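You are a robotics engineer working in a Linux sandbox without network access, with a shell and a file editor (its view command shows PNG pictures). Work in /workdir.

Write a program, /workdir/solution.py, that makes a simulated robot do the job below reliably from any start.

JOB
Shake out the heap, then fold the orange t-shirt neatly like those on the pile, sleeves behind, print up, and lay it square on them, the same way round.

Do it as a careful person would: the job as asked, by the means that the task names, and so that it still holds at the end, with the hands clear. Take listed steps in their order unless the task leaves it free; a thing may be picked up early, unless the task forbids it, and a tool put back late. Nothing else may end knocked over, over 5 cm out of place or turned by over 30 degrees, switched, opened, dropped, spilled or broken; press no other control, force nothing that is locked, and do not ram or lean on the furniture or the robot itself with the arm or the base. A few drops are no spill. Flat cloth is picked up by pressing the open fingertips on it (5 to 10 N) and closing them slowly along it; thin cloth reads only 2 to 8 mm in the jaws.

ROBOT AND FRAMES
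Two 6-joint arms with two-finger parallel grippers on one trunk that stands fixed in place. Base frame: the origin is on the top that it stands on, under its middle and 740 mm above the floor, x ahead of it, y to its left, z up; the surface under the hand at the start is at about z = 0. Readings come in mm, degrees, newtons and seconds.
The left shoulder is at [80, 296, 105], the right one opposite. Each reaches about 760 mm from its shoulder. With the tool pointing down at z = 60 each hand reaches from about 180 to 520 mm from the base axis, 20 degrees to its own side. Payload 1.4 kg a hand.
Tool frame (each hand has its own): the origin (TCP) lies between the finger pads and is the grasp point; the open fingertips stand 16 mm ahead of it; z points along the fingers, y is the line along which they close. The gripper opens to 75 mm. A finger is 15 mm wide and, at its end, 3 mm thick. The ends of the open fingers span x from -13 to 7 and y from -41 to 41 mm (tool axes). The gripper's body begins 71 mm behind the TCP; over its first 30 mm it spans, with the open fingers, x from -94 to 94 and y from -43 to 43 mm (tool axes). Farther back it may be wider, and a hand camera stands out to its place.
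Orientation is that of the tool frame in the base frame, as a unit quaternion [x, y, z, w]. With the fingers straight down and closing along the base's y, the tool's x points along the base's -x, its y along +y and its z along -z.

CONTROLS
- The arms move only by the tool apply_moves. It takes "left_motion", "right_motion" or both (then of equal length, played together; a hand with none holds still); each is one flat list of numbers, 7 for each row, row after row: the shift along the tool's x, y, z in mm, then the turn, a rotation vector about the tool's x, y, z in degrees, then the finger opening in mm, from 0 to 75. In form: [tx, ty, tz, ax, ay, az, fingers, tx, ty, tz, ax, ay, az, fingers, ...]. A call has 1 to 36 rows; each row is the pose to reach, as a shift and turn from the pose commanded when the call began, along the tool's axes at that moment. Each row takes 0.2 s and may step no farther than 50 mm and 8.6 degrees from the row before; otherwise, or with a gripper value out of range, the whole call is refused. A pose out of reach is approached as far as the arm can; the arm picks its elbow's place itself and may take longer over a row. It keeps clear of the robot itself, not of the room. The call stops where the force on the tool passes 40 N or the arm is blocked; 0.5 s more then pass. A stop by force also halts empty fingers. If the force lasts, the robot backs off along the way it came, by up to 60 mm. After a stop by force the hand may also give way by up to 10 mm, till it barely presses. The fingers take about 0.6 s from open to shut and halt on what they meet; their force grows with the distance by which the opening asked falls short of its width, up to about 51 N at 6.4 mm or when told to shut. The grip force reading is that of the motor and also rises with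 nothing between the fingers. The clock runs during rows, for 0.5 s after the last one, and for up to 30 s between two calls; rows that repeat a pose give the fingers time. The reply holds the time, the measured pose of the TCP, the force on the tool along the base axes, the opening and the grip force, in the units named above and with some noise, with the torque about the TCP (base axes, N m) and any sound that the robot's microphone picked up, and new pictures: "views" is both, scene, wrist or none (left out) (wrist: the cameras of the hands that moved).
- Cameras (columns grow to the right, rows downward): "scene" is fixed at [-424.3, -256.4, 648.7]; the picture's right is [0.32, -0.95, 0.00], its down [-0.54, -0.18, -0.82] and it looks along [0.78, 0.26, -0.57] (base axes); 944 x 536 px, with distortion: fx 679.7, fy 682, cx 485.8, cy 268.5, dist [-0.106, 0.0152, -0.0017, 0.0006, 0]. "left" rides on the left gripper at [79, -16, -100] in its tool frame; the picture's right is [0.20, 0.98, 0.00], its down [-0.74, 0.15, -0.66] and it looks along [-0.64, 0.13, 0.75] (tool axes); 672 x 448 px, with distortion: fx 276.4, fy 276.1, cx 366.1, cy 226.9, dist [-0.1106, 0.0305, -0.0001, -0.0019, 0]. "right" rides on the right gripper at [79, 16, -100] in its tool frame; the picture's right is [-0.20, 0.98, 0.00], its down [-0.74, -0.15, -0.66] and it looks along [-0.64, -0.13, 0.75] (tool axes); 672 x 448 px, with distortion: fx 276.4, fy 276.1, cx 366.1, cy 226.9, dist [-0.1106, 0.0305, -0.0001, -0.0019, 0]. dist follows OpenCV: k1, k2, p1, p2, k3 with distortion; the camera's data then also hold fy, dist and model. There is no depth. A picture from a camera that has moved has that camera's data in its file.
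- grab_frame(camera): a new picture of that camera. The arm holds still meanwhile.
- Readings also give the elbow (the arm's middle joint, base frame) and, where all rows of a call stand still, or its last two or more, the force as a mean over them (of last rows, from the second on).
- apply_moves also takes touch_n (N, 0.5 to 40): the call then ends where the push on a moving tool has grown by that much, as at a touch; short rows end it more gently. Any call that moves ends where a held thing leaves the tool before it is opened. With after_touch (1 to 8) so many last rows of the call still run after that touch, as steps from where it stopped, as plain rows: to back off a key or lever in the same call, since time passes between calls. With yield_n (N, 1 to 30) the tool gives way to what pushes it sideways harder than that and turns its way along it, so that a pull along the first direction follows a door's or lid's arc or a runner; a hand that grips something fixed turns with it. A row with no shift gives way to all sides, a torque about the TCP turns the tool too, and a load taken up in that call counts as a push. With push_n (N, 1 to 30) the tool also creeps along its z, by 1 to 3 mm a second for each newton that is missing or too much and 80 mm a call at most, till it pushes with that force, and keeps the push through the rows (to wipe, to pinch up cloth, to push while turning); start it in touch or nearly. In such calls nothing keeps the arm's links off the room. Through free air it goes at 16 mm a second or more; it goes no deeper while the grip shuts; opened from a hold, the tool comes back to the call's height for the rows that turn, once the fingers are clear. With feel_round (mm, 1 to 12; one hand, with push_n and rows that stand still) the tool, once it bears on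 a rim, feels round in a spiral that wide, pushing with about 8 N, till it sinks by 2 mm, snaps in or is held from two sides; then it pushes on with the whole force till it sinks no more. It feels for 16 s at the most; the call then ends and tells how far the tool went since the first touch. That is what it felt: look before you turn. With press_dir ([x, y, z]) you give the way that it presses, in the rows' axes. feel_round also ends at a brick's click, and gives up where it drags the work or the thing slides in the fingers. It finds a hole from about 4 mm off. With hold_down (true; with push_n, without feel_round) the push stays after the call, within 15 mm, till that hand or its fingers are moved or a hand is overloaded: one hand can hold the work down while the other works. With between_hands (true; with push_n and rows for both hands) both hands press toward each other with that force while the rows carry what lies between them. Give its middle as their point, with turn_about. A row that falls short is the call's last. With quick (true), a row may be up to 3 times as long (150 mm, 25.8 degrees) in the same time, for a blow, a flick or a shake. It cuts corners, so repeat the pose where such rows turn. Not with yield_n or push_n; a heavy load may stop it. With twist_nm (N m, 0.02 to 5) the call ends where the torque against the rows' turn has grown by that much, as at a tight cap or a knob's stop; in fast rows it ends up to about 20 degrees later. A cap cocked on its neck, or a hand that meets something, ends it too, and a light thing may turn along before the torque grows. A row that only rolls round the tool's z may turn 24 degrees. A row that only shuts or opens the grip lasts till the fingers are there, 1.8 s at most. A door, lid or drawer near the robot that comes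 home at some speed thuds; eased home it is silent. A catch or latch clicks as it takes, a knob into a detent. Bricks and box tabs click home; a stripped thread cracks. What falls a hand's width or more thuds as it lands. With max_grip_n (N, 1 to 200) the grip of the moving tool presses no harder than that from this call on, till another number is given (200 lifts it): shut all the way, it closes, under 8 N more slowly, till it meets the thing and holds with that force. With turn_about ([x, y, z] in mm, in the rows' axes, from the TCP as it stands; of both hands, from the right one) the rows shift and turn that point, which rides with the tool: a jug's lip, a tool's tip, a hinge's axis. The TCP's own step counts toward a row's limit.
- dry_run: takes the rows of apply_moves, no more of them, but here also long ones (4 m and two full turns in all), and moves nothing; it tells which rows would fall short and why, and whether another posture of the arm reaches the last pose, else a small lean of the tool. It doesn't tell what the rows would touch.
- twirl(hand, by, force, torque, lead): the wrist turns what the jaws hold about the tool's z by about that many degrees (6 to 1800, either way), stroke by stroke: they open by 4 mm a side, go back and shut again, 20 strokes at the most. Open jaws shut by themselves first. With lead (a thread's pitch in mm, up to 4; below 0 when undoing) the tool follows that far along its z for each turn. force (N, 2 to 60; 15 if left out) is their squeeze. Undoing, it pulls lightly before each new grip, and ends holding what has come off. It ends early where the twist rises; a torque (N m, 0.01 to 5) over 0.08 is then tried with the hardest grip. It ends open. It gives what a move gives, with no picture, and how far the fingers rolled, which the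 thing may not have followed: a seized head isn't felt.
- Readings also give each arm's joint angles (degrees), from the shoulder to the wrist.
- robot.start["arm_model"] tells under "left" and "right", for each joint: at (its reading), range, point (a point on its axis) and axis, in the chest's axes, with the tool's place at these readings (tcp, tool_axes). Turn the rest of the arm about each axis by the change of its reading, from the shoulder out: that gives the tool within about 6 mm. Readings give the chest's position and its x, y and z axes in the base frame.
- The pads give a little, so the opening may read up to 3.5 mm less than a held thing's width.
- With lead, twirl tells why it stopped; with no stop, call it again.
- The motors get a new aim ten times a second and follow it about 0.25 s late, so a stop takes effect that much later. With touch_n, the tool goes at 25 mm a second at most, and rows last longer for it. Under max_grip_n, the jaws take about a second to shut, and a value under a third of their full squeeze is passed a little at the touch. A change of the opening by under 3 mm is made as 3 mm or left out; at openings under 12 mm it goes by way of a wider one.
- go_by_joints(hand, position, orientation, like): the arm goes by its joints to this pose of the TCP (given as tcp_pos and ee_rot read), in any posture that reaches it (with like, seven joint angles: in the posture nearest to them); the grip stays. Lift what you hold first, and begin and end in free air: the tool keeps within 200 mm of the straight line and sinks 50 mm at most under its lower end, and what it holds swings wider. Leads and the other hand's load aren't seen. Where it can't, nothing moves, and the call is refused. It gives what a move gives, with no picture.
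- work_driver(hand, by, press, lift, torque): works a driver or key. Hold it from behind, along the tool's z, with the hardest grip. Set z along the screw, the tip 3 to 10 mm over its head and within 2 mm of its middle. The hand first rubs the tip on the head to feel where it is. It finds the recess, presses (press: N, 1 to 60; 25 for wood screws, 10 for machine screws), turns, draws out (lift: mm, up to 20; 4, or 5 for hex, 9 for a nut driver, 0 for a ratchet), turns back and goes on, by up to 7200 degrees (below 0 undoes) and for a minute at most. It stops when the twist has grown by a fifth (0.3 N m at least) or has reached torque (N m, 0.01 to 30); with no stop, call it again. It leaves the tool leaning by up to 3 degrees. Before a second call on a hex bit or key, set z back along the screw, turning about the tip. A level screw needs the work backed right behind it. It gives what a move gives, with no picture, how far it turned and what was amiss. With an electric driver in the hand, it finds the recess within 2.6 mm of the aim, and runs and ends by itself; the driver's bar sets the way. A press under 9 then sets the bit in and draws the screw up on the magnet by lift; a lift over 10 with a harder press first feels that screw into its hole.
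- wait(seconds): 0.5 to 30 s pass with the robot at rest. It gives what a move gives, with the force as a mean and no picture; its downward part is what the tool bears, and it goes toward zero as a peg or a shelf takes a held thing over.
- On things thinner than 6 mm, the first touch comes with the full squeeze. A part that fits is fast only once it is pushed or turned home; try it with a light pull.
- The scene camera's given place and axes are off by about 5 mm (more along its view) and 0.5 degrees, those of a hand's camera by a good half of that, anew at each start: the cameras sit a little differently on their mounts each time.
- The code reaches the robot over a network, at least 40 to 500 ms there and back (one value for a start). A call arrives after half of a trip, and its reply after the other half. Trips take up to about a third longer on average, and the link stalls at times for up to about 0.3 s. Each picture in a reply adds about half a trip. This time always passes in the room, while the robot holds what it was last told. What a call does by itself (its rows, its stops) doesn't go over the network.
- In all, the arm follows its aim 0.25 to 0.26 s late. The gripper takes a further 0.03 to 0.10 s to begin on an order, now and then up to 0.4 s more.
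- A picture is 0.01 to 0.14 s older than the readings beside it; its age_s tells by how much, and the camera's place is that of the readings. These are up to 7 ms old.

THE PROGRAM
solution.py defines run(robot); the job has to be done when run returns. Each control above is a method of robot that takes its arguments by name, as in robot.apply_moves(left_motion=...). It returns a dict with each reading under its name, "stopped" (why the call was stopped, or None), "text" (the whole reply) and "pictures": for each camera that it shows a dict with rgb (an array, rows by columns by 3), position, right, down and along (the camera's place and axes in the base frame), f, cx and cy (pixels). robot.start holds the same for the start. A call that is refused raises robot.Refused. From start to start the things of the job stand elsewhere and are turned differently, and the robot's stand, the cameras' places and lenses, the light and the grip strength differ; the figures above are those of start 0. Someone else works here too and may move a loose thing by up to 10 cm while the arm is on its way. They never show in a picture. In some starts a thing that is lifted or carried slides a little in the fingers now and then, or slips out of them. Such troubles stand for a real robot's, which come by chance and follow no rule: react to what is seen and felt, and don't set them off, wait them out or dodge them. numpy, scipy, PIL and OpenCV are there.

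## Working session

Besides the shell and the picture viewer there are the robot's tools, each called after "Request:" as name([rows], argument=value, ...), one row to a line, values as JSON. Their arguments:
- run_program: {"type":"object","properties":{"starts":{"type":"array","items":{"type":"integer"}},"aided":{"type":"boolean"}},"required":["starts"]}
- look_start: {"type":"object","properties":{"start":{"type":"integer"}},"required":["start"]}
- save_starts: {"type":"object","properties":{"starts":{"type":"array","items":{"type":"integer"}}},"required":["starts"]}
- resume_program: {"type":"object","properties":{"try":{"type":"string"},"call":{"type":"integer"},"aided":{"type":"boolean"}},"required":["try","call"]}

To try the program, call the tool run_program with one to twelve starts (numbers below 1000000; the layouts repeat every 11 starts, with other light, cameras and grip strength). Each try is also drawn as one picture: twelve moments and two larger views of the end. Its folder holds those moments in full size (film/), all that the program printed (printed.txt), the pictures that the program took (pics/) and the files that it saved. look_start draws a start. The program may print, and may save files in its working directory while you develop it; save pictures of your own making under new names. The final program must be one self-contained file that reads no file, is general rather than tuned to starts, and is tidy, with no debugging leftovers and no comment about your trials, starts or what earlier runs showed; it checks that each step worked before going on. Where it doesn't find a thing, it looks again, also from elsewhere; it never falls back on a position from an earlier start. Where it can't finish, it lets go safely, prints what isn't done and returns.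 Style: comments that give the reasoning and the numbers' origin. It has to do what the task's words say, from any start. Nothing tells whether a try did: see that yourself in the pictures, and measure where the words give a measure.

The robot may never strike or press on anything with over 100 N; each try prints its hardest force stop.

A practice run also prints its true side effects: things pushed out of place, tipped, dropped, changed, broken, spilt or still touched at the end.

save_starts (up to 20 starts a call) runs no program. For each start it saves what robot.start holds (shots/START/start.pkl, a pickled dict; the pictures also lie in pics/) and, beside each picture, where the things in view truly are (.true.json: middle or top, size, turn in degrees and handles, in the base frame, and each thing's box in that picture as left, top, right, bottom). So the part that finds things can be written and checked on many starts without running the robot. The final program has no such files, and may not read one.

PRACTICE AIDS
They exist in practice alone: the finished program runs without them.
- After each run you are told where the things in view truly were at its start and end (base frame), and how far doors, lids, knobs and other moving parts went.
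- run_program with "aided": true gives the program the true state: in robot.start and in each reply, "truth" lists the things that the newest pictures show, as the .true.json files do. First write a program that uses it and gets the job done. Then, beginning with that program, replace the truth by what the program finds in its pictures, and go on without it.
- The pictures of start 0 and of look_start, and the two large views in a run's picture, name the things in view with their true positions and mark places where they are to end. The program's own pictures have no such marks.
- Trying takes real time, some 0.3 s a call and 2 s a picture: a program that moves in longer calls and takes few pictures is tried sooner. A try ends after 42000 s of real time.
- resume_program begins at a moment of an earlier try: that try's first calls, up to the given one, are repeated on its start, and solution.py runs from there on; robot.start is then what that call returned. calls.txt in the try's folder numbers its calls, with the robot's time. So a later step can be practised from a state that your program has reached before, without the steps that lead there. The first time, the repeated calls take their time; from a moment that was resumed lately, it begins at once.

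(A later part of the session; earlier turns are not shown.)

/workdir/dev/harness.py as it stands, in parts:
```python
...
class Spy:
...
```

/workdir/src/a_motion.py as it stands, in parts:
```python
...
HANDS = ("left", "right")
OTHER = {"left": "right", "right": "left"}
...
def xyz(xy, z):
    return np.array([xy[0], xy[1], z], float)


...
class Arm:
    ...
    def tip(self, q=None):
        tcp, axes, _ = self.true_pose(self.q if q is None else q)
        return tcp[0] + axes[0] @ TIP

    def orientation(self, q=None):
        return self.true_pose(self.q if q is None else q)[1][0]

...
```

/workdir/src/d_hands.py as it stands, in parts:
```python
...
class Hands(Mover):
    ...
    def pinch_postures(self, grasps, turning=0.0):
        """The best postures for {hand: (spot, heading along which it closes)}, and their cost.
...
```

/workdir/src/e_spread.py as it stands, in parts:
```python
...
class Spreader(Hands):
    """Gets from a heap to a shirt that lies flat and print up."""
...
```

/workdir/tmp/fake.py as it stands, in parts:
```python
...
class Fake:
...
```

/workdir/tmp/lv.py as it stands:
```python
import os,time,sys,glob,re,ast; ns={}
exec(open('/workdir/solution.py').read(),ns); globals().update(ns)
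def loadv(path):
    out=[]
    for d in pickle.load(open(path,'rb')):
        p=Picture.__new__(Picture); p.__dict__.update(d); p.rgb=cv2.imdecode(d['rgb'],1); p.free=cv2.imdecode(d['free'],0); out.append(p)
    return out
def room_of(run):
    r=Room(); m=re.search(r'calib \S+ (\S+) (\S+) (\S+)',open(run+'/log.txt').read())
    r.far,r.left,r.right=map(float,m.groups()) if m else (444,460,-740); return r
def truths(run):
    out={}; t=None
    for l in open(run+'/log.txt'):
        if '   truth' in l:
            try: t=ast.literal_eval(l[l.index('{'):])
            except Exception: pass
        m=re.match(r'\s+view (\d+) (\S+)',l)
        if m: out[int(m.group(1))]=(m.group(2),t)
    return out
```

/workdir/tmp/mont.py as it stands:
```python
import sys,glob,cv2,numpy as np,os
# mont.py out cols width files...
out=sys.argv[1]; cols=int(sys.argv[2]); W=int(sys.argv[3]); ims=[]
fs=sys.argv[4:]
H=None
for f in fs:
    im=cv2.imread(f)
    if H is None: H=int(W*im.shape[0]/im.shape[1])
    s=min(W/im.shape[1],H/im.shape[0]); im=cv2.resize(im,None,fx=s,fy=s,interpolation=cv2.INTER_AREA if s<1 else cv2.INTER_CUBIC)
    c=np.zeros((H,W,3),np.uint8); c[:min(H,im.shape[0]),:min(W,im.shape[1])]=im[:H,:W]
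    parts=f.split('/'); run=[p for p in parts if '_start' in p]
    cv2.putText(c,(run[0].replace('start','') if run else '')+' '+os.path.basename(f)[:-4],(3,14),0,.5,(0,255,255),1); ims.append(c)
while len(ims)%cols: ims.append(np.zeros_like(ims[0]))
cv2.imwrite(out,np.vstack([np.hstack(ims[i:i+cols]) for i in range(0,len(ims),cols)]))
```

```bash
cd /workdir; R=runs/016_start; python3 tmp/mont.py tmp/m.jpg 6 330 ${R}2/v*.jpg ${R}5/v*.jpg ${R}15/v*.jpg; for s in 2 5 15; do echo == $s; grep -E "after|flat:|notch|TROUBLE|MISSED|span|view" ${R}$s/log.txt | cut -c1-110; done
```

```text
== 2
  after None hem 12.0 W 0 area 28348 ends 244 False
  view 1 trail call 12 area 28348 unseen 0
  after trail hem 8.5 W 293 area 37116 ends 400 False
  view 2 spread call 26 area 37116 unseen 0
span 385.6660555399294
  notch 2 gap 277 [33.9 32.1]
  after spread hem 2.1 W 286 area 66152 ends 430 True
  view 3 hem call 40 area 66152 unseen 0
span 262.00325711128613
  flat: yoke 2.0 print 4160 off 7 length 307
  notch 6 gap 290 [24.7 29.5]
  after lengthwise hem 2.6 W 292 area 88768 ends 408 True
  view 4 side118 call 53 area 88768 unseen 0
span 315.1538803190747
  flat: yoke 4.1 print 3796 off 2 length 388
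  notch 13 gap 376 [18.7 32.1]
  after crosswise hem 2.5 W 265 area 96440 ends 439 False
  view 5 hem call 68 area 96440 unseen 0
span 233.73394373270673
  flat: yoke 5.4 print 0 off inf length 330
  notch 18 gap 294 [24.4 28. ]
  after lengthwise hem 2.5 W 265 area 79392 ends 377 False
  view 6 hem call 83 area 79392 unseen 0
span 215.10640869895047
  flat: yoke 4.2 print 0 off inf length 309
  notch 16 gap 290 [27.7 38.4]
  after lengthwise hem 2.9 W 277 area 86368 ends 395 True
  view 7 hem call 98 area 86368 unseen 0
span 246.1494568674429
  flat: yoke 4.8 print 0 off inf length 268
  notch 14 gap 272 [37.2 30.7]
  after lengthwise hem 2.9 W 286 area 75472 ends 378 True
== 5
  after None hem 12.0 W 0 area 28636 ends 247 False
  view 1 trail call 12 area 28636 unseen 0
  after trail hem 7.4 W 295 area 57808 ends 430 False
  view 2 spread call 26 area 57808 unseen 0
span 416.63022534687167
  flat: yoke 2.5 print 900 off inf length 255
  notch 3 gap 273 [36.1 28.3]
  after spread hem 1.8 W 290 area 75140 ends 466 True
  view 3 side-118 call 40 area 75140 unseen 0
span 168.51530577745748
  notch 13 gap 223 [31.4 36.5]
  after crosswise hem 3.8 W 260 area 61460 ends 343 False
  view 4 hem call 56 area 61460 unseen 0
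span 278.8330152005692
  notch 53 gap 288 [26.6 38.4]
  after lengthwise hem 9.6 W 242 area 48184 ends 355 False
  view 5 spread call 69 area 48184 unseen 0
span 410.65622699707063
  notch 26 gap 201 [30.6 35. ]
  after spread hem 6.1 W 282 area 54392 ends 455 False
  view 6 spread call 83 area 54392 unseen 0
span 350.5632953811409
  flat: yoke 5.1 print 0 off inf length 265
  notch 3 gap 262 [32.  38.8]
  after spread hem 4.0 W 282 area 75296 ends 423 True
  view 7 hem call 97 area 75296 unseen 0
span 250.71515459109878
  flat: yoke 4.3 print 3724 off 9 length 282
  notch 23 gap 280 [27.2 32.2]
  after lengthwise hem 4.0 W 291 area 75392 ends 366 False
== 15
  after None hem 12.0 W 0 area 29192 ends 250 False
  view 1 trail call 12 area 29192 unseen 0
  after trail hem 7.3 W 293 area 45184 ends 393 False
  view 2 spread call 23 area 45184 unseen 0
span 391.3226839556853
  flat: yoke 2.0 print 1996 off 25 length 267
  notch 3 gap 287 [36.9 30.5]
  after spread hem 2.2 W 291 area 75676 ends 437 True
  view 3 side118 call 37 area 75676 unseen 0
span 340.0341785129407
  flat: yoke 4.0 print 3452 off 19 length 386
  notch 8 gap 354 [25.5 36.4]
  after crosswise hem 1.9 W 258 area 100860 ends 431 False
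  view 4 hem call 50 area 100860 unseen 0
span 230.41481395819207
  notch 23 gap 263 [38.5 36.8]
  after lengthwise hem 3.1 W 286 area 63712 ends 345 False
  view 5 hem call 65 area 63712 unseen 0
span 261.3906234918438
  notch 28 gap 271 [40.5 30.5]
  after lengthwise hem 3.5 W 279 area 61456 ends 338 False
  view 6 hem call 78 area 61456 unseen 0
span 241.7049428565078
  notch 16 gap 281 [36.5 32.9]
  after lengthwise hem 3.1 W 285 area 68772 ends 351 True
  view 7 hem call 93 area 68772 unseen 0
span 235.02534693510668
  notch 11 gap 258 [41.  26.3]
  after lengthwise hem 3.9 W 280 area 68568 ends 355 True
```

View /workdir/tmp/m.jpg

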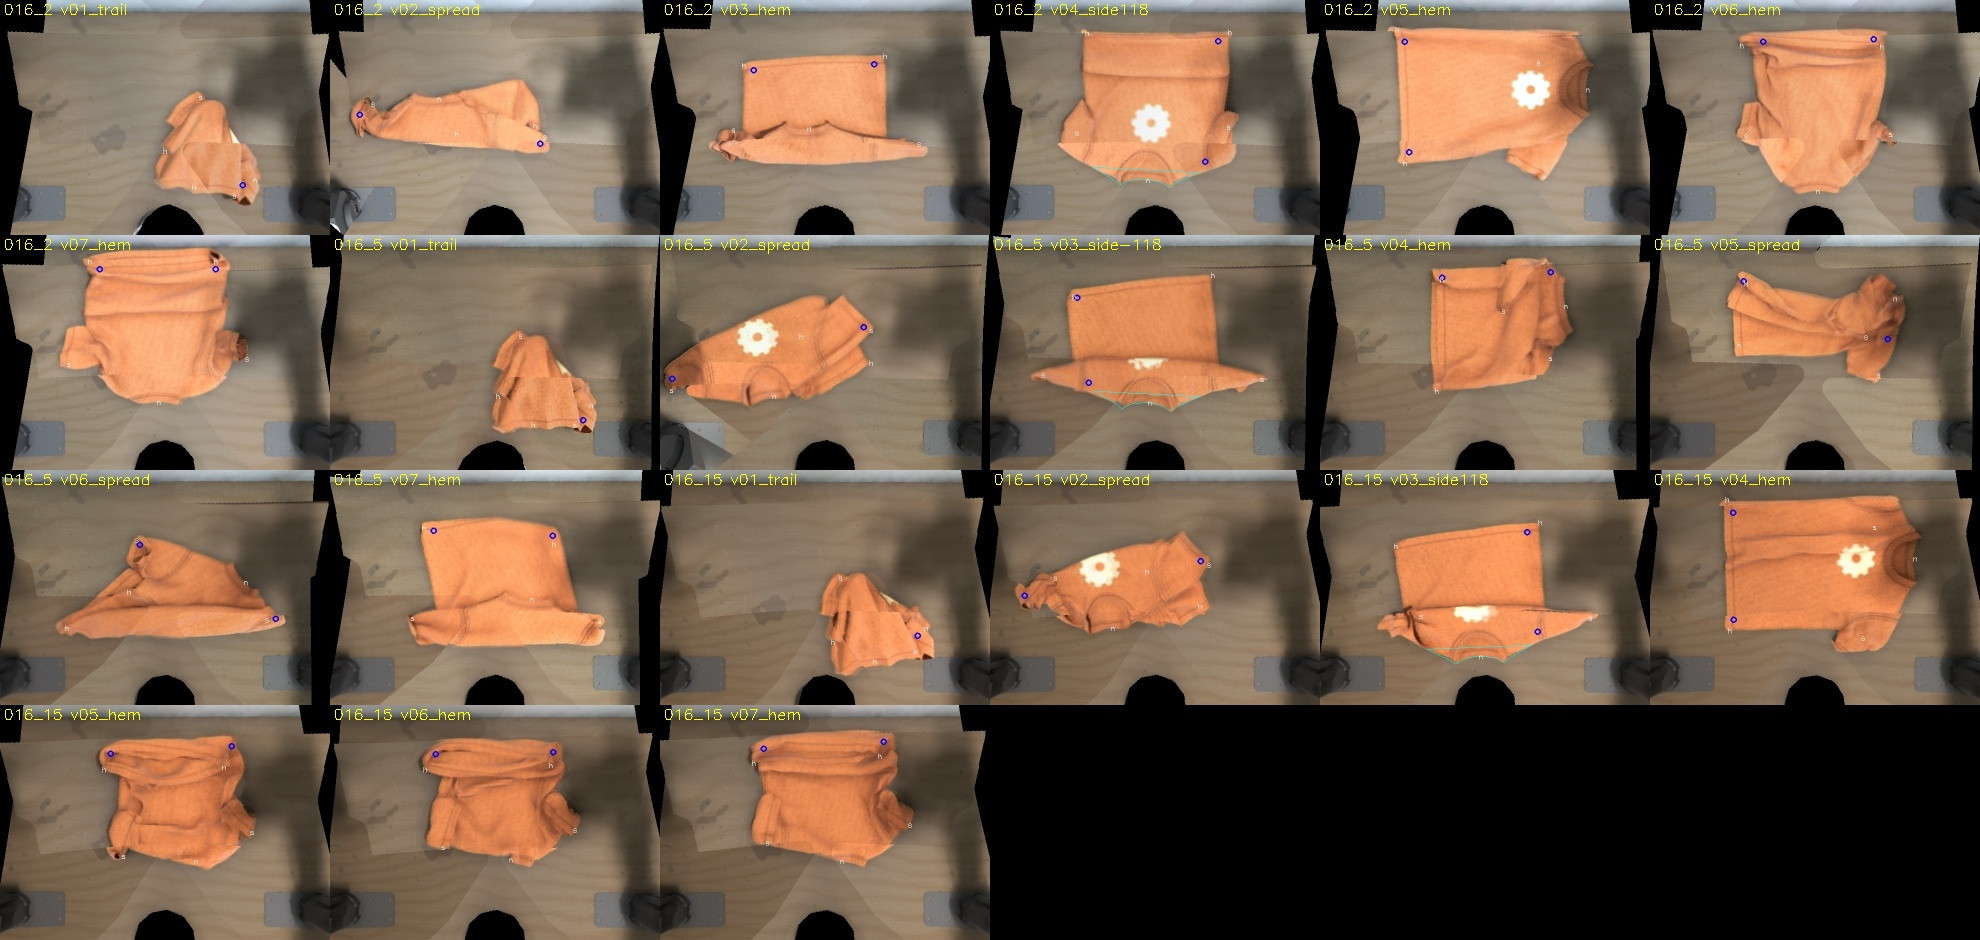

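```bash
cd /workdir; R=runs/016_start; python3 tmp/mont.py tmp/m.jpg 6 330 ${R}6/v*.jpg ${R}7/v*.jpg ${R}10/v*.jpg ${R}11/v*.jpg; python3 tmp/mont.py tmp/m2.jpg 6 330 ${R}0/v0[1-8]*.jpg ${R}3/v0[1-7]*.jpg ${R}8/v0[1-7]*.jpg ${R}9/v0[1-7]*.jpg ${R}13/v0[1-7]*.jpg;  for s in 6 7 10 11; do echo == $s; grep -E "flat:|TROUBLE|MISSED|span|view" ${R}$s/log.txt | cut -c1-60 | tr '\n' ';'; done
```

```text
== 6
  view 1 trail call 12 area 28064 unseen 0;  view 2 spread call 23 area 42960 unseen 0;span 428.9583435876179;  view 3 spread call 35 area 33204 unseen 0;span 339.9468498530551;  view 4 spread call 49 area 56984 unseen 0;span 430.16490563178115;  view 5 hem call 61 area 60684 unseen 0;span 260.68964350874;  flat: yoke 4.3 print 0 off inf length 283;  view 6 hem call 74 area 78704 unseen 0;span 237.19895335591542;  flat: yoke 1.7 print 0 off inf length 295;  view 7 side-118 call 89 area 83192 unseen 0;span 286.9714789415091;== 7
  view 1 trail call 12 area 28688 unseen 0;  view 2 trail call 23 area 39388 unseen 0;  view 3 spread call 34 area 44004 unseen 0;span 404.35957235698686;  view 4 hem call 48 area 39428 unseen 0;span 274.5008925700988;  view 5 spread call 61 area 48752 unseen 0;span 378.6949080343898;  flat: yoke 5.4 print 0 off inf length 252;  view 6 hem call 75 area 72636 unseen 0;span 242.4620499043701;  flat: yoke 1.7 print 0 off inf length 331;  view 7 side-118 call 90 area 92912 unseen 0;span 289.21820138610326;== 10
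  view 1 trail call 12 area 24972 unseen 0;  view 2 trail call 23 area 47556 unseen 0;  view 3 spread call 34 area 52044 unseen 0;span 400.84020557743963;  view 4 spread call 48 area 44044 unseen 0;span 342.930189507838;  view 5 spread call 62 area 56188 unseen 0;span 367.92477517422435;  view 6 spread call 76 area 61724 unseen 0;span 435.9991295198794;  flat: yoke 5.3 print 0 off inf length 188;  view 7 hem call 88 area 72572 unseen 4;span 266.5194135721164;  flat: yoke 3.0 print 0 off inf length 312;== 11
  view 1 trail call 12 area 26884 unseen 0;  view 2 trail call 23 area 31196 unseen 0;  view 3 trail call 34 area 32376 unseen 0;  view 4 spread call 45 area 47952 unseen 0;span 400.91814166535437;  view 5 spread call 59 area 47956 unseen 0;span 408.27522422123445;  view 6 spread call 73 area 52580 unseen 0;span 416.655071036764;  view 7 spread call 87 area 31396 unseen 0;span 393.87244061737454;
```

View /workdir/tmp/m.jpg

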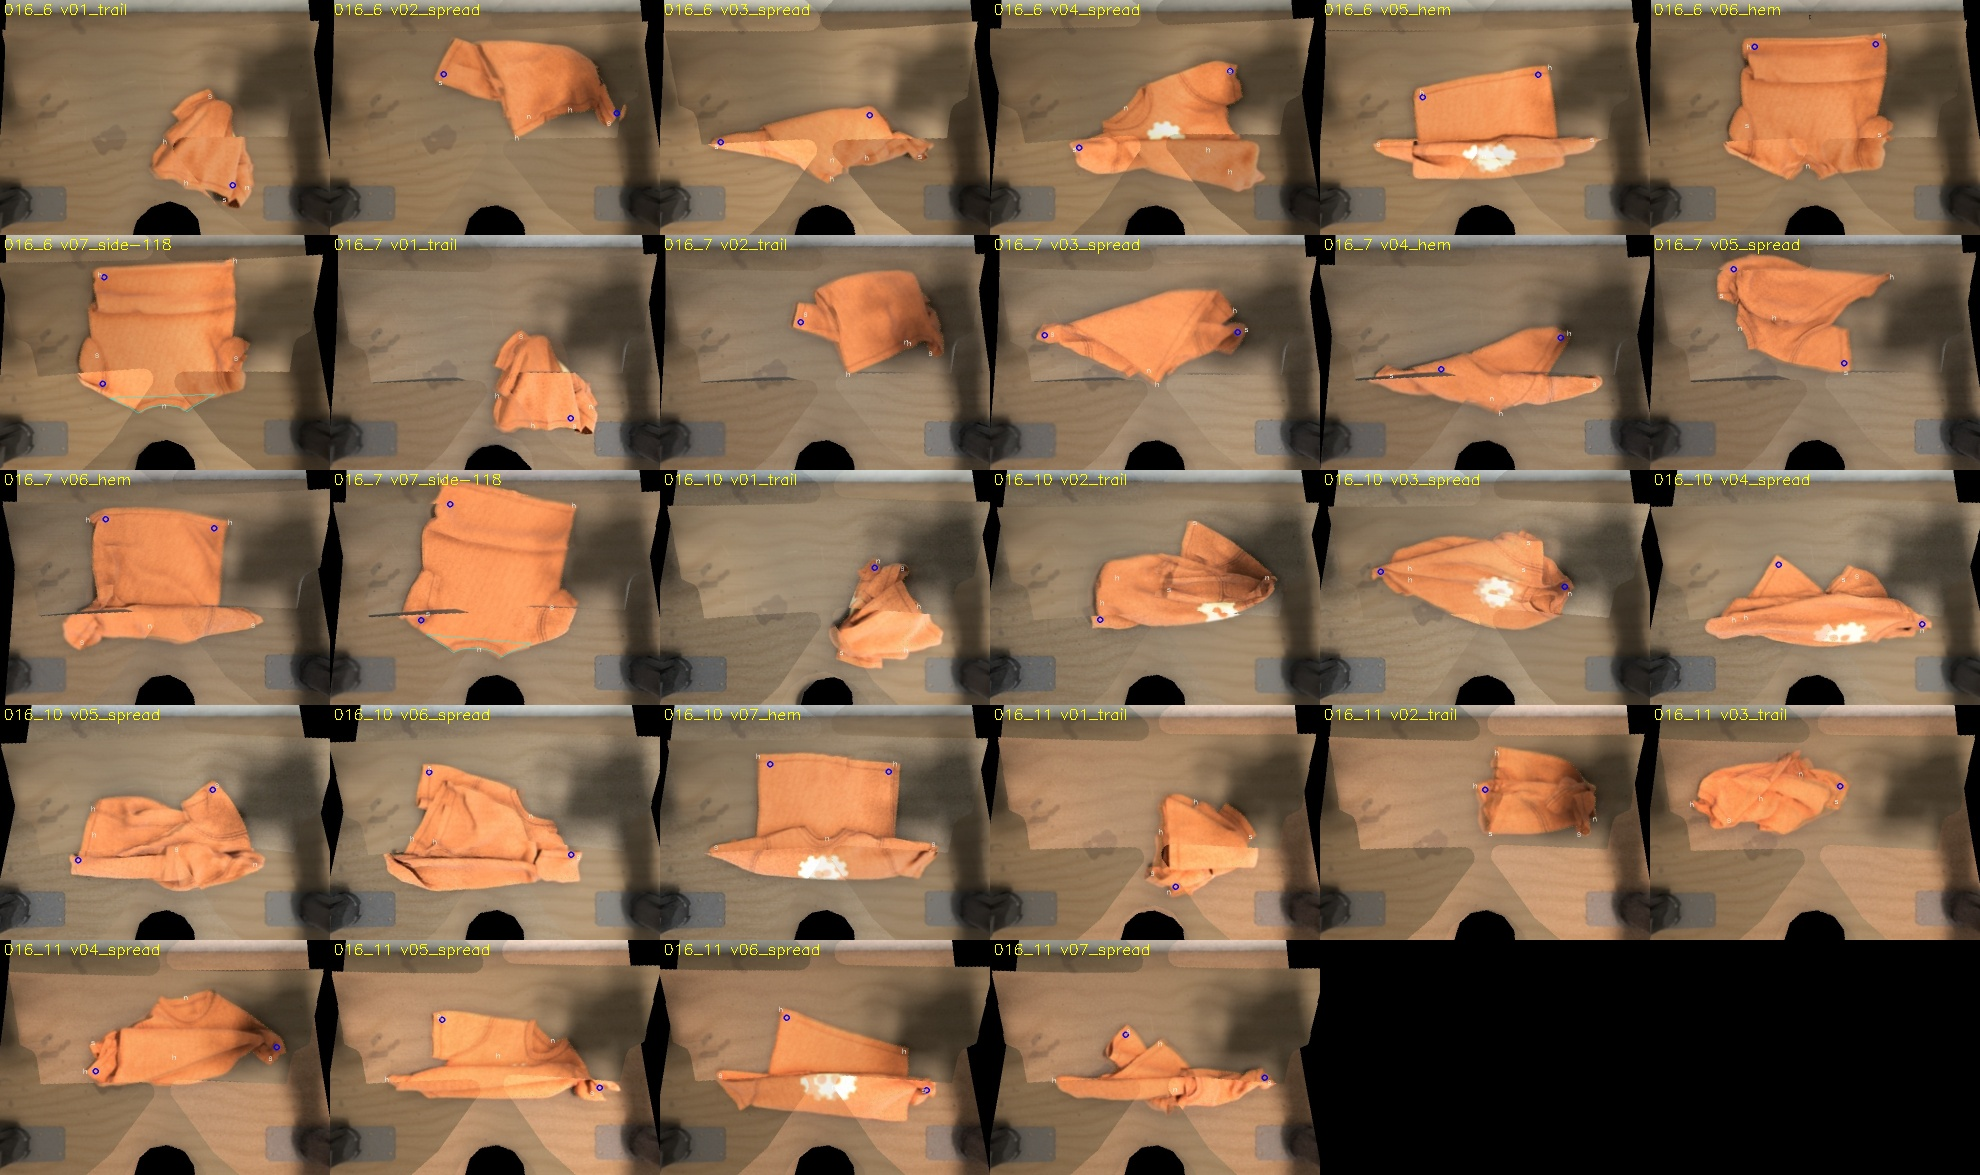

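View /workdir/tmp/m2.jpg

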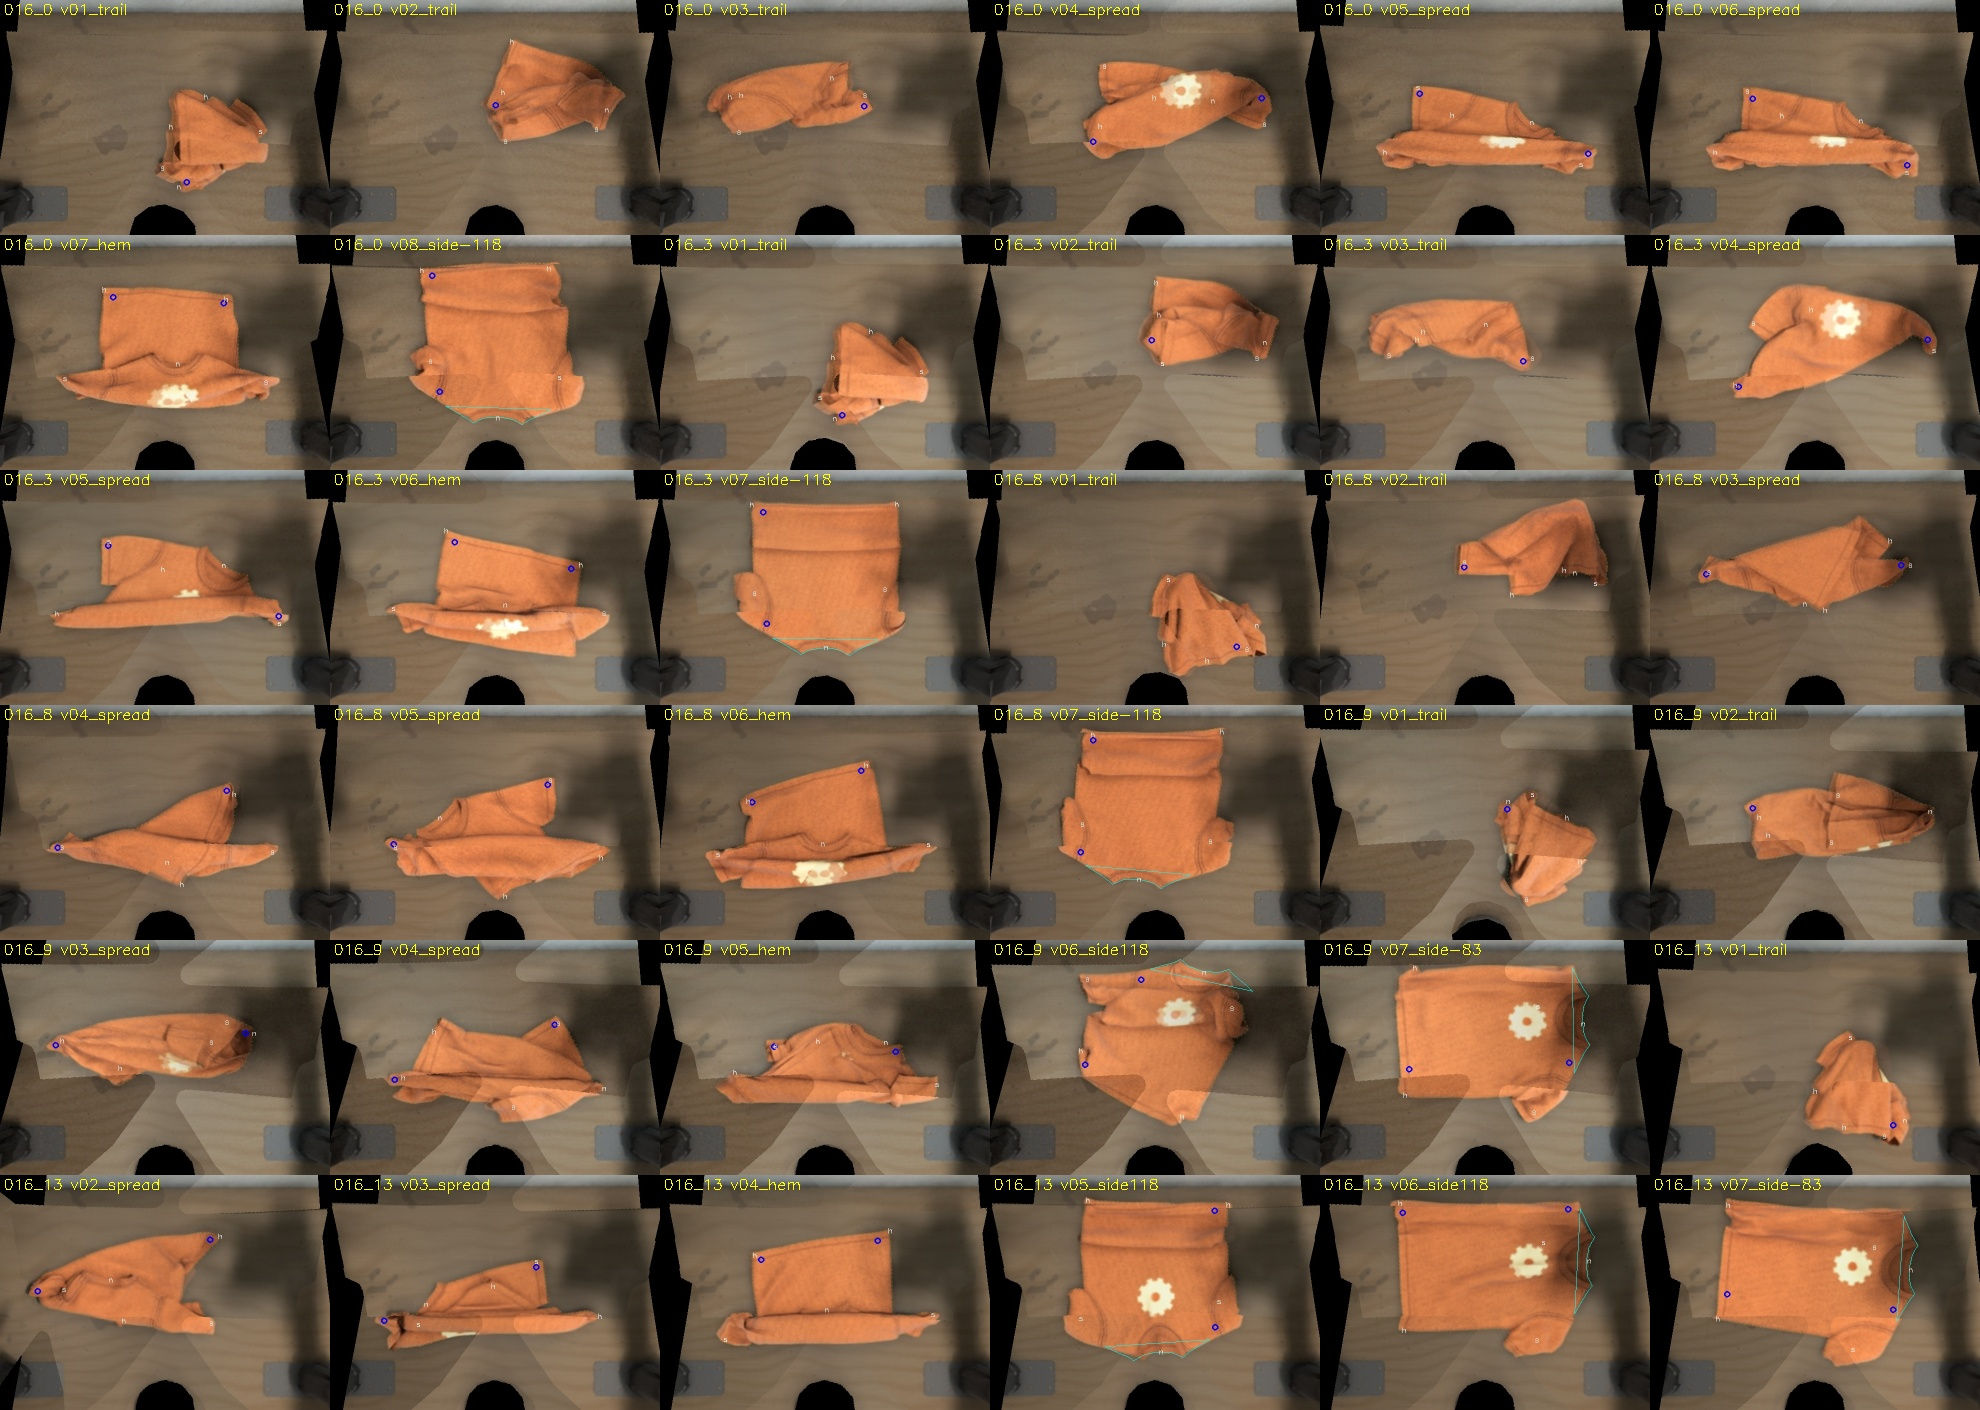

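```bash
cd /workdir/tmp; cat fake.py; cat t25.py
```

```text
# a kinematic stand-in for the robot, to catch programming errors and to look at planned paths
import pickle,numpy as np
from scipy.spatial.transform import Rotation as Rot
class Fake:
    class Refused(Exception): pass
    def __init__(s,ns,st=0):
        s.ns=ns; s.start=pickle.load(open(f'/workdir/shots/{st}/start.pkl','rb')); s.r=dict(s.start); s.r.pop('truth',None)
        s.arms={h:ns['Arm'](h,s.start,ns['Room']()) for h in ns['HANDS']}; s.q={h:a.zero.copy() for h,a in s.arms.items()}
        s.cmd={h:a.commanded for h,a in s.arms.items()}; s.t=0; s.worst=(1e9,)
    def ik(s,h,p,R):
        a=s.arms[h]; q=s.q[h].copy(); probe=np.vstack([np.zeros(6),.02*np.eye(6)])
        for _ in range(30):
            t,A,_=a.read_pose(q+probe); m=np.hstack([t-p,3*s.ns['turn_between'](R,A)])
            if np.abs(m[0]).max()<.05: break
            J=(m[1:]-m[0])/.02; d=np.linalg.solve(J@J.T+.01*np.eye(6),-J@m[0]); q=np.clip(q+d*min(1,15/np.abs(d).max()),a.limits[:,0]-2,a.limits[:,1]+2)
        if np.abs(m[0]).max()>3: print('  IK miss',h,m[0].round(1),q.round())
        s.q[h]=q
    def reply(s):
        for h,a in s.arms.items():
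            t,A,_=a.read_pose(s.q[h]); s.r[h+'_tcp_pos']=list(t[0]); s.r[h+'_ee_rot']=list(Rot.from_matrix(A[0]).as_quat()); s.r[h+'_joint angles']=list(np.insert(s.q[h],2,0))
        s.r['stopped']=None; s.r['text']=''; s.r['time']=s.t; return dict(s.r)
    def go_by_joints(s,**k): return s.reply()
    def grab_frame(s,camera): return s.reply()
    def wait(s,seconds): return s.reply()
    def apply_moves(s,**k):
        T={h:np.reshape(k[h+'_motion'],(-1,7)) for h in s.arms if h+'_motion' in k}; n=len(next(iter(T.values()))); base=dict(s.cmd); lim=3 if k.get('quick') else 1
        for i in range(n):
            for h,t in T.items():
                p=base[h][0]+base[h][1]@t[i,:3]; R=base[h][1]@s.ns['turn'](t[i,3:6])
                if np.linalg.norm(p-s.cmd[h][0])>50*lim or np.linalg.norm(s.ns['turn_between'](s.cmd[h][1],R))>8.6*lim or not 0<=t[i,6]<=75: raise s.Refused('row %d %s'%(i,t[i]))
                s.cmd[h]=(p,R); s.ik(h,p,R); s.r[h+'_opening']=max(t[i,6],3)
            for h in T:
                a=s.arms[h]; a.room=s.room if hasattr(s,'room') else a.room; o=s.arms[s.ns['OTHER'][h]].balls(s.q[s.ns['OTHER'][h]])[None,:,:3]
                c=a.crowding(s.q[h][None],a.true_pose(s.q[h])[2],a.read_pose(s.q[h])[2],o)[0]
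                if c.max()>6: print('  crowd',h,'row',i,'of',n,round(c.max()),'idx',c.argmax(),a.tip(s.q[h]).round())
        s.t+=.2*n+.5; return s.reply()
from lv import *
from fake import Fake
open('log.txt','w'); f=Fake(ns); spy=Spy(f); w=Spreader(spy); w.room.far=445; w.room.left=462; w.room.right=-740; f.room=w.room; t=time.time()
ns['show']=lambda *a,**k: None
def view(run,k,z=3): return Sight(loadv('/workdir/runs/%s/v%02d.pkl'%(run,k)),w.room,z)
def T(name,fn):
    print('--',name); w.travel(dict.fromkeys(HANDS,SURVEY),OPEN); t0=f.t
    try: fn()
    except Exception: traceback.print_exc()
    print('   time %.0f'%(f.t-t0), [w.arms[h].tip().round() for h in HANDS])
s=view('013_start2',2); T('trail',lambda: w.shake_by_one(s,s.corner(np.linalg.norm(s.outline-s.centre,axis=1))))
s=view('013_start7',4); T('spread',lambda: w.spread_by(s,s.ends()))
s=view('013_start10',7); T('spread short',lambda: w.spread_by(s,w.trailing_corners(s,True)[0]))
for r,k in ((7,6),(8,7)):
    s=view('013_start%d'%r,k); fl=Flat(s); T('hem',lambda: w.lay_lengthwise(s,[(w.within_reach(fl.at_hem(a)),heading(fl.down)) for a in (118,-118)]))
for r,k in ((5,5),(3,7),(7,7),(8,6),(3,8)):
    s=view('013_start%d'%r,k); fl=Flat(s); T('side %s'%fl.face_up,lambda: w.lay_crosswise(fl,118 if fl.face_up else -118))
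class Fl:
    up=np.array([0,-1.]); sight=None; top=np.zeros(2)
    def at_hem(s,a): return np.array([272+a,180.])
    def at_shoulder(s,a): return np.array([272+a,-160.])
for a in (-83,-118,118): T('fold %d'%a,lambda: w.lay_crosswise(Fl(),a))
T('look',lambda: [w.look_at(h,np.array([230,SIDE[h]*300,0.])) for h in HANDS])
```

```bash
cd /workdir/tmp; cat > t26.py <<'E'
from lv import *
from fake import Fake
open('log.txt','w'); f=Fake(ns); spy=Spy(f); w=Spreader(spy); w.room.far=445; w.room.left=462; w.room.right=-740; f.room=w.room
for xs in ((235,370),(210,345)):
  for closing in (0,90):
    for far in HANDS:
        print('x',xs,'closing',closing,'far hand',far)
        for y in range(300,-351,-50):
            g={far:(np.array([xs[1],y*1.]),closing),OTHER[far]:(np.array([xs[0],y*1.]),closing)}
            q,c=w.pinch_postures(g)
            out=[]
            for h in HANDS:
                a=w.arms[h]; R=a.orientation(q[h]); out.append('%s z%s roll %4.0f err %.0f'%(h[0],np.round(R[:,2],2),q[h][5],np.linalg.norm(a.tip(q[h])-xyz(g[h][0],0))))
            print('  y %4d cost %5.0f'%(y,c),*out)
E
python3 t26.py
```

```text
x (235, 370) closing 0 far hand left
  y  300 cost   263 l z[ 0.1  0.6 -0.8] roll  -78 err 0 r z[ 0.1  0.7 -0.7] roll   -2 err 1
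  y  250 cost   225 l z[ 0.1  0.5 -0.9] roll  -72 err 0 r z[ 0.1  0.6 -0.8] roll  -10 err 1
  y  200 cost   277 l z[ 0.1  0.2 -1. ] roll  -70 err 0 r z[ 0.1  0.5 -0.9] roll  -22 err 1
  y  150 cost   302 l z[ 0.2  0.6 -0.8] roll  116 err 0 r z[ 0.1  0.5 -0.9] roll  -19 err 1
  y  100 cost   178 l z[ 0.1  0.1 -1. ] roll  -61 err 0 r z[ 0.1  0.4 -0.9] roll  -25 err 1
  y   50 cost   171 l z[ 0.1  0.1 -1. ] roll  -59 err 0 r z[ 0.1  0.3 -0.9] roll  -27 err 1
  y    0 cost   197 l z[ 0.2 -0.6 -0.8] roll  -30 err 0 r z[-0.   0.5 -0.9] roll  -35 err 0
  y  -50 cost   180 l z[ 0.1 -0.5 -0.9] roll  -39 err 0 r z[ 0.1  0.5 -0.9] roll  -37 err 0
  y -100 cost   242 l z[ 0.1 -0.7 -0.7] roll  -25 err 0 r z[ 0.1  0.7 -0.7] roll  -34 err 0
  y -150 cost   147 l z[ 0.1 -0.3 -0.9] roll  -32 err 0 r z[ 0.1  0.7 -0.8] roll  -64 err 0
  y -200 cost   188 l z[ 0.1 -0.7 -0.7] roll  -21 err 0 r z[ 0.1  0.7 -0.7] roll  -79 err 0
  y -250 cost   110 l z[ 0.1 -0.6 -0.8] roll  -22 err 0 r z[ 0.1  0.4 -0.9] roll  -77 err 0
  y -300 cost   144 l z[ 0.1 -0.7 -0.7] roll  -12 err 1 r z[ 0.  0. -1.] roll   77 err 0
  y -350 cost   928 l z[ 0.4 -0.7 -0.6] roll   41 err 2 r z[-0.   0.3 -0.9] roll -116 err 0
x (235, 370) closing 0 far hand right
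  y  300 cost   146 l z[ 0.  0. -1.] roll   77 err 0 r z[ 0.1  0.7 -0.7] roll  -11 err 1
  y  250 cost   124 l z[-0.  -0.6 -0.8] roll -100 err 0 r z[ 0.1  0.6 -0.8] roll  -17 err 0
  y  200 cost   191 l z[ 0.1 -0.7 -0.7] roll  -79 err 0 r z[ 0.1  0.7 -0.7] roll  -22 err 0
  y  150 cost   139 l z[ 0.  -0.6 -0.8] roll  -64 err 0 r z[ 0.1  0.3 -0.9] roll  -30 err 0
  y  100 cost   252 l z[ 0.1 -0.7 -0.7] roll  -32 err 0 r z[ 0.1  0.7 -0.7] roll  -27 err 0
  y   50 cost   151 l z[ 0.  -0.3 -0.9] roll  -37 err 0 r z[ 0.1  0.7 -0.7] roll  -25 err 0
  y    0 cost   196 l z[-0.  -0.5 -0.9] roll  -35 err 0 r z[ 0.2  0.6 -0.8] roll  -30 err 0
  y  -50 cost   171 l z[ 0.1 -0.3 -0.9] roll  -27 err 1 r z[ 0.1 -0.  -1. ] roll  -59 err 0
  y -100 cost   178 l z[ 0.1 -0.4 -0.9] roll  -25 err 1 r z[ 0.1 -0.1 -1. ] roll  -62 err 0
  y -150 cost   302 l z[ 0.1 -0.5 -0.9] roll  -18 err 1 r z[ 0.2 -0.6 -0.8] roll  116 err 0
  y -200 cost   309 l z[ 0.1 -0.5 -0.9] roll  -23 err 1 r z[ 0.1 -0.2 -1. ] roll  -71 err 0
  y -250 cost   226 l z[ 0.1 -0.6 -0.8] roll  -11 err 1 r z[ 0.1 -0.5 -0.9] roll  -73 err 0
  y -300 cost   260 l z[ 0.1 -0.7 -0.7] roll   -2 err 1 r z[ 0.1 -0.6 -0.8] roll  -78 err 0
  y -350 cost   182 l z[ 0.  -0.7 -0.7] roll  -12 err 0 r z[ 0.1  0.5 -0.9] roll   74 err 0
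x (235, 370) closing 90 far hand left
  y  300 cost  1720 l z[ 0.4 -0.2 -0.9] roll  -28 err 1 r z[ 0.   0.4 -0.9] roll  -88 err 3
  y  250 cost   656 l z[ 0.4 -0.2 -0.9] roll  -31 err 0 r z[ 0.5  0.3 -0.8] roll   34 err 1
  y  200 cost   874 l z[ 0.4 -0.2 -0.9] roll   -7 err 1 r z[ 0.3  0.3 -0.9] roll -109 err 2
  y  150 cost   185 l z[ 0.4 -0.1 -0.9] roll    7 err 0 r z[ 0.5  0.1 -0.9] roll -116 err 0
  y  100 cost   117 l z[ 0.4 -0.1 -0.9] roll   17 err 0 r z[ 0.5  0.  -0.8] roll -107 err 0
  y   50 cost    65 l z[ 0.3 -0.  -0.9] roll   39 err 0 r z[ 0.6  0.  -0.8] roll -101 err 0
  y    0 cost   568 l z[ 0.3 -0.3 -0.9] roll   12 err 1 r z[ 0.2  0.1 -1. ] roll  -93 err 1
  y  -50 cost   408 l z[ 0.3 -0.1 -0.9] roll   16 err 0 r z[ 0.7  0.2 -0.7] roll   35 err 1
  y -100 cost  2774 l z[ 0.4 -0.5 -0.8] roll   -6 err 3 r z[-0.3  0.5 -0.8] roll   93 err 3
  y -150 cost  3761 l z[ 0.2 -0.8 -0.6] roll  -56 err 3 r z[-0.4  0.4 -0.8] roll   78 err 3
  y -200 cost   642 l z[ 0.4 -0.3 -0.8] roll   25 err 1 r z[ 0.6 -0.1 -0.8] roll   65 err 0
  y -250 cost  2074 l z[ 0.3 -0.3 -0.9] roll   70 err 2 r z[-0.4  0.4 -0.8] roll   47 err 2
  y -300 cost  3199 l z[ 0.4 -0.5 -0.8] roll   57 err 3 r z[-0.2  0.2 -1. ] roll   52 err 2
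  y -350 cost  3762 l z[ 0.2 -0.8 -0.6] roll  -49 err 3 r z[-0.4  0.5 -0.8] roll   40 err 3
x (235, 370) closing 90 far hand right
  y  300 cost  2488 l z[ 0.1 -0.1 -1. ] roll   39 err 2 r z[ 0.5  0.5 -0.7] roll   42 err 3
  y  250 cost  2103 l z[-0.4 -0.4 -0.8] roll   48 err 2 r z[ 0.3  0.3 -0.9] roll   69 err 2
  y  200 cost   841 l z[ 0.5 -0.  -0.9] roll   57 err 1 r z[ 0.4  0.3 -0.8] roll   27 err 1
  y  150 cost  3776 l z[-0.4 -0.4 -0.8] roll   76 err 3 r z[ 0.2  0.8 -0.6] roll  -59 err 3
  y  100 cost  2786 l z[-0.3 -0.5 -0.8] roll   94 err 3 r z[ 0.4  0.5 -0.8] roll   -6 err 3
  y   50 cost   408 l z[ 0.7 -0.2 -0.7] roll   35 err 0 r z[ 0.3  0.1 -0.9] roll   16 err 0
  y    0 cost   610 l z[ 0.3 -0.1 -1. ] roll  -93 err 1 r z[ 0.4  0.3 -0.9] roll   13 err 1
  y  -50 cost    65 l z[ 0.6 -0.  -0.8] roll -101 err 0 r z[ 0.3  0.  -0.9] roll   38 err 0
  y -100 cost   117 l z[ 0.5 -0.  -0.8] roll -107 err 0 r z[ 0.4  0.1 -0.9] roll   17 err 0
  y -150 cost   208 l z[ 0.4 -0.1 -0.9] roll -113 err 0 r z[ 0.4  0.1 -0.9] roll    5 err 0
  y -200 cost   872 l z[ 0.3 -0.3 -0.9] roll -109 err 2 r z[ 0.4  0.2 -0.9] roll   -7 err 1
  y -250 cost   661 l z[ 0.5 -0.3 -0.8] roll   34 err 1 r z[ 0.4  0.2 -0.9] roll  -31 err 0
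  y -300 cost  1718 l z[ 0.  -0.4 -0.9] roll  -88 err 3 r z[ 0.4  0.2 -0.9] roll  -28 err 1
  y -350 cost  1827 l z[ 0.4 -0.6 -0.7] roll   11 err 2 r z[ 0.4  0.1 -0.9] roll  -32 err 0
x (210, 345) closing 0 far hand left
  y  300 cost   173 l z[ 0.1 -0.  -1. ] roll  -80 err 0 r z[ 0.1  0.7 -0.7] roll   -8 err 0
  y  250 cost   115 l z[ 0.1 -0.1 -1. ] roll  -81 err 0 r z[ 0.1  0.4 -0.9] roll  -10 err 0
  y  200 cost    55 l z[ 0.  -0.1 -1. ] roll  -71 err 0 r z[ 0.   0.4 -0.9] roll  -19 err 0
  y  150 cost    26 l z[ 0.  0. -1.] roll  -59 err 0 r z[ 0.   0.4 -0.9] roll  -19 err 0
  y  100 cost   129 l z[ 0.  -0.3 -1. ] roll  -58 err 0 r z[ 0.1 -0.2 -1. ] roll  -32 err 1
  y   50 cost    44 l z[ 0.  -0.3 -0.9] roll  -51 err 0 r z[ 0.   0.4 -0.9] roll  -25 err 0
  y    0 cost    51 l z[ 0.  -0.4 -0.9] roll  -43 err 0 r z[ 0.   0.5 -0.9] roll  -29 err 0
  y  -50 cost   304 l z[-0.1 -0.7 -0.7] roll  -57 err 0 r z[ 0.2  0.7 -0.7] roll  -12 err 0
  y -100 cost    58 l z[-0.  -0.4 -0.9] roll  -36 err 0 r z[ 0.   0.4 -0.9] roll  -39 err 0
  y -150 cost   168 l z[-0.  -0.7 -0.7] roll  -30 err 0 r z[ 0.1  0.7 -0.7] roll  -55 err 0
  y -200 cost    44 l z[ 0.  -0.5 -0.9] roll  -29 err 0 r z[-0.   0.3 -1. ] roll   92 err 0
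  y -250 cost    52 l z[ 0.  -0.6 -0.8] roll  -25 err 0 r z[ 0.   0.1 -1. ] roll   87 err 0
  y -300 cost    85 l z[ 0.  -0.7 -0.7] roll  -20 err 0 r z[ 0.  0. -1.] roll   74 err 0
  y -350 cost   687 l z[ 0.3 -0.7 -0.6] roll   34 err 2 r z[-0. -0. -1.] roll   59 err 0
x (210, 345) closing 0 far hand right
  y  300 cost    85 l z[ 0. -0. -1.] roll   74 err 0 r z[ 0.   0.7 -0.7] roll  -20 err 0
  y  250 cost    52 l z[-0.  -0.1 -1. ] roll   86 err 0 r z[ 0.   0.6 -0.8] roll  -25 err 0
  y  200 cost    71 l z[ 0.  -0.4 -0.9] roll  -62 err 0 r z[-0.   0.6 -0.8] roll  -28 err 0
  y  150 cost   167 l z[ 0.1 -0.7 -0.7] roll  -57 err 0 r z[-0.   0.7 -0.7] roll  -30 err 0
  y  100 cost    62 l z[ 0.  -0.4 -0.9] roll  -37 err 0 r z[-0.   0.5 -0.9] roll  -38 err 0
  y   50 cost   304 l z[ 0.2 -0.7 -0.7] roll  -12 err 0 r z[-0.1  0.7 -0.7] roll  -57 err 0
  y    0 cost    37 l z[ 0.  -0.3 -0.9] roll  -28 err 0 r z[-0.   0.3 -0.9] roll  -44 err 0
  y  -50 cost    43 l z[ 0.  -0.4 -0.9] roll  -24 err 0 r z[ 0.   0.3 -0.9] roll  -50 err 0
  y -100 cost   128 l z[ 0.1  0.2 -1. ] roll  -32 err 1 r z[ 0.   0.3 -1. ] roll  -58 err 0
  y -150 cost    26 l z[ 0.  -0.4 -0.9] roll  -18 err 0 r z[ 0. -0. -1.] roll  -59 err 0
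  y -200 cost    48 l z[ 0.  -0.4 -0.9] roll  -18 err 0 r z[ 0.  0. -1.] roll  -71 err 0
  y -250 cost   118 l z[ 0.1 -0.4 -0.9] roll  -10 err 0 r z[ 0.1  0.2 -1. ] roll  -81 err 0
  y -300 cost    90 l z[ 0.1 -0.5 -0.8] roll   -8 err 0 r z[ 0.1 -0.2 -1. ] roll  -83 err 0
  y -350 cost   214 l z[ 0.2 -0.7 -0.7] roll    3 err 0 r z[ 0.1 -0.1 -1. ] roll  -95 err 0
x (210, 345) closing 90 far hand left
  y  300 cost  1523 l z[ 0.3 -0.2 -0.9] roll  -38 err 1 r z[ 0.3  0.5 -0.8] roll   19 err 2
  y  250 cost   866 l z[ 0.3 -0.2 -0.9] roll  -34 err 2 r z[ 0.4  0.3 -0.9] roll   36 err 1
  y  200 cost   639 l z[ 0.2 -0.2 -1. ] roll  -20 err 1 r z[ 0.   0.1 -1. ] roll  -71 err 1
  y  150 cost   433 l z[ 0.2 -0.1 -1. ] roll    8 err 1 r z[ 0.7  0.3 -0.7] roll   36 err 1
  y  100 cost    60 l z[ 0.3 -0.  -0.9] roll   31 err 0 r z[ 0.5  0.  -0.8] roll  -94 err 0
  y   50 cost   509 l z[ 0.5 -0.3 -0.8] roll    5 err 1 r z[ 0.5 -0.  -0.9] roll  -75 err 0
  y    0 cost   440 l z[ 0.2 -0.2 -1. ] roll    8 err 1 r z[ 0.1  0.  -1. ] roll  -81 err 1
  y  -50 cost    57 l z[ 0.3 -0.  -0.9] roll   48 err 0 r z[ 0.5  0.  -0.8] roll  -95 err 0
  y -100 cost   108 l z[ 0.1 -0.  -1. ] roll -116 err 0 r z[ 0.7  0.1 -0.7] roll   63 err 0
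  y -150 cost  1339 l z[ 0.2 -0.2 -1. ] roll   48 err 1 r z[-0.2  0.4 -0.9] roll   73 err 1
  y -200 cost   584 l z[ 0.4 -0.2 -0.9] roll   23 err 1 r z[ 0.6 -0.1 -0.8] roll   77 err 1
  y -250 cost  1852 l z[ 0.3 -0.3 -0.9] roll   70 err 2 r z[-0.4  0.4 -0.8] roll   44 err 2
  y -300 cost  2855 l z[ 0.5 -0.5 -0.8] roll   55 err 3 r z[-0.4  0.5 -0.8] roll   47 err 2
  y -350 cost  4011 l z[ 0.5 -0.6 -0.6] roll   48 err 4 r z[-0.3  0.4 -0.9] roll   38 err 2
x (210, 345) closing 90 far hand right
  y  300 cost  2226 l z[ 0.1 -0.1 -1. ] roll   39 err 2 r z[ 0.5  0.5 -0.8] roll   42 err 3
  y  250 cost  1861 l z[-0.4 -0.4 -0.8] roll   43 err 2 r z[ 0.3  0.3 -0.9] roll   70 err 2
  y  200 cost   710 l z[ 0.4 -0.  -0.9] roll   61 err 1 r z[ 0.3  0.3 -0.9] roll   27 err 1
  y  150 cost  1373 l z[-0.2 -0.4 -0.9] roll   74 err 1 r z[ 0.2  0.2 -1. ] roll   49 err 1
  y  100 cost    88 l z[ 0.7 -0.  -0.7] roll   71 err 0 r z[ 0.1 -0.  -1. ] roll -116 err 0
  y   50 cost    59 l z[ 0.5 -0.  -0.8] roll  -95 err 0 r z[ 0.3  0.  -0.9] roll   47 err 0
  y    0 cost   390 l z[ 0.1 -0.  -1. ] roll  -82 err 0 r z[ 0.2  0.1 -1. ] roll    9 err 1
  y  -50 cost   503 l z[ 0.5  0.  -0.9] roll  -75 err 1 r z[ 0.5  0.3 -0.8] roll    5 err 1
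  y -100 cost    62 l z[ 0.5 -0.  -0.8] roll  -95 err 0 r z[ 0.3  0.  -0.9] roll   29 err 0
  y -150 cost   356 l z[ 0.3 -0.2 -0.9] roll -101 err 1 r z[ 0.3  0.1 -0.9] roll    3 err 1
  y -200 cost   639 l z[ 0.  -0.1 -1. ] roll  -71 err 1 r z[ 0.2  0.2 -0.9] roll  -20 err 1
  y -250 cost   866 l z[ 0.4 -0.3 -0.9] roll   36 err 1 r z[ 0.3  0.2 -0.9] roll  -34 err 2
  y -300 cost  3056 l z[ 0.1 -0.5 -0.9] roll   49 err 4 r z[ 0.3  0.4 -0.9] roll  -29 err 2
  y -350 cost  2431 l z[ 0.3 -0.6 -0.7] roll    7 err 3 r z[ 0.4  0.2 -0.9] roll  -40 err 1
```

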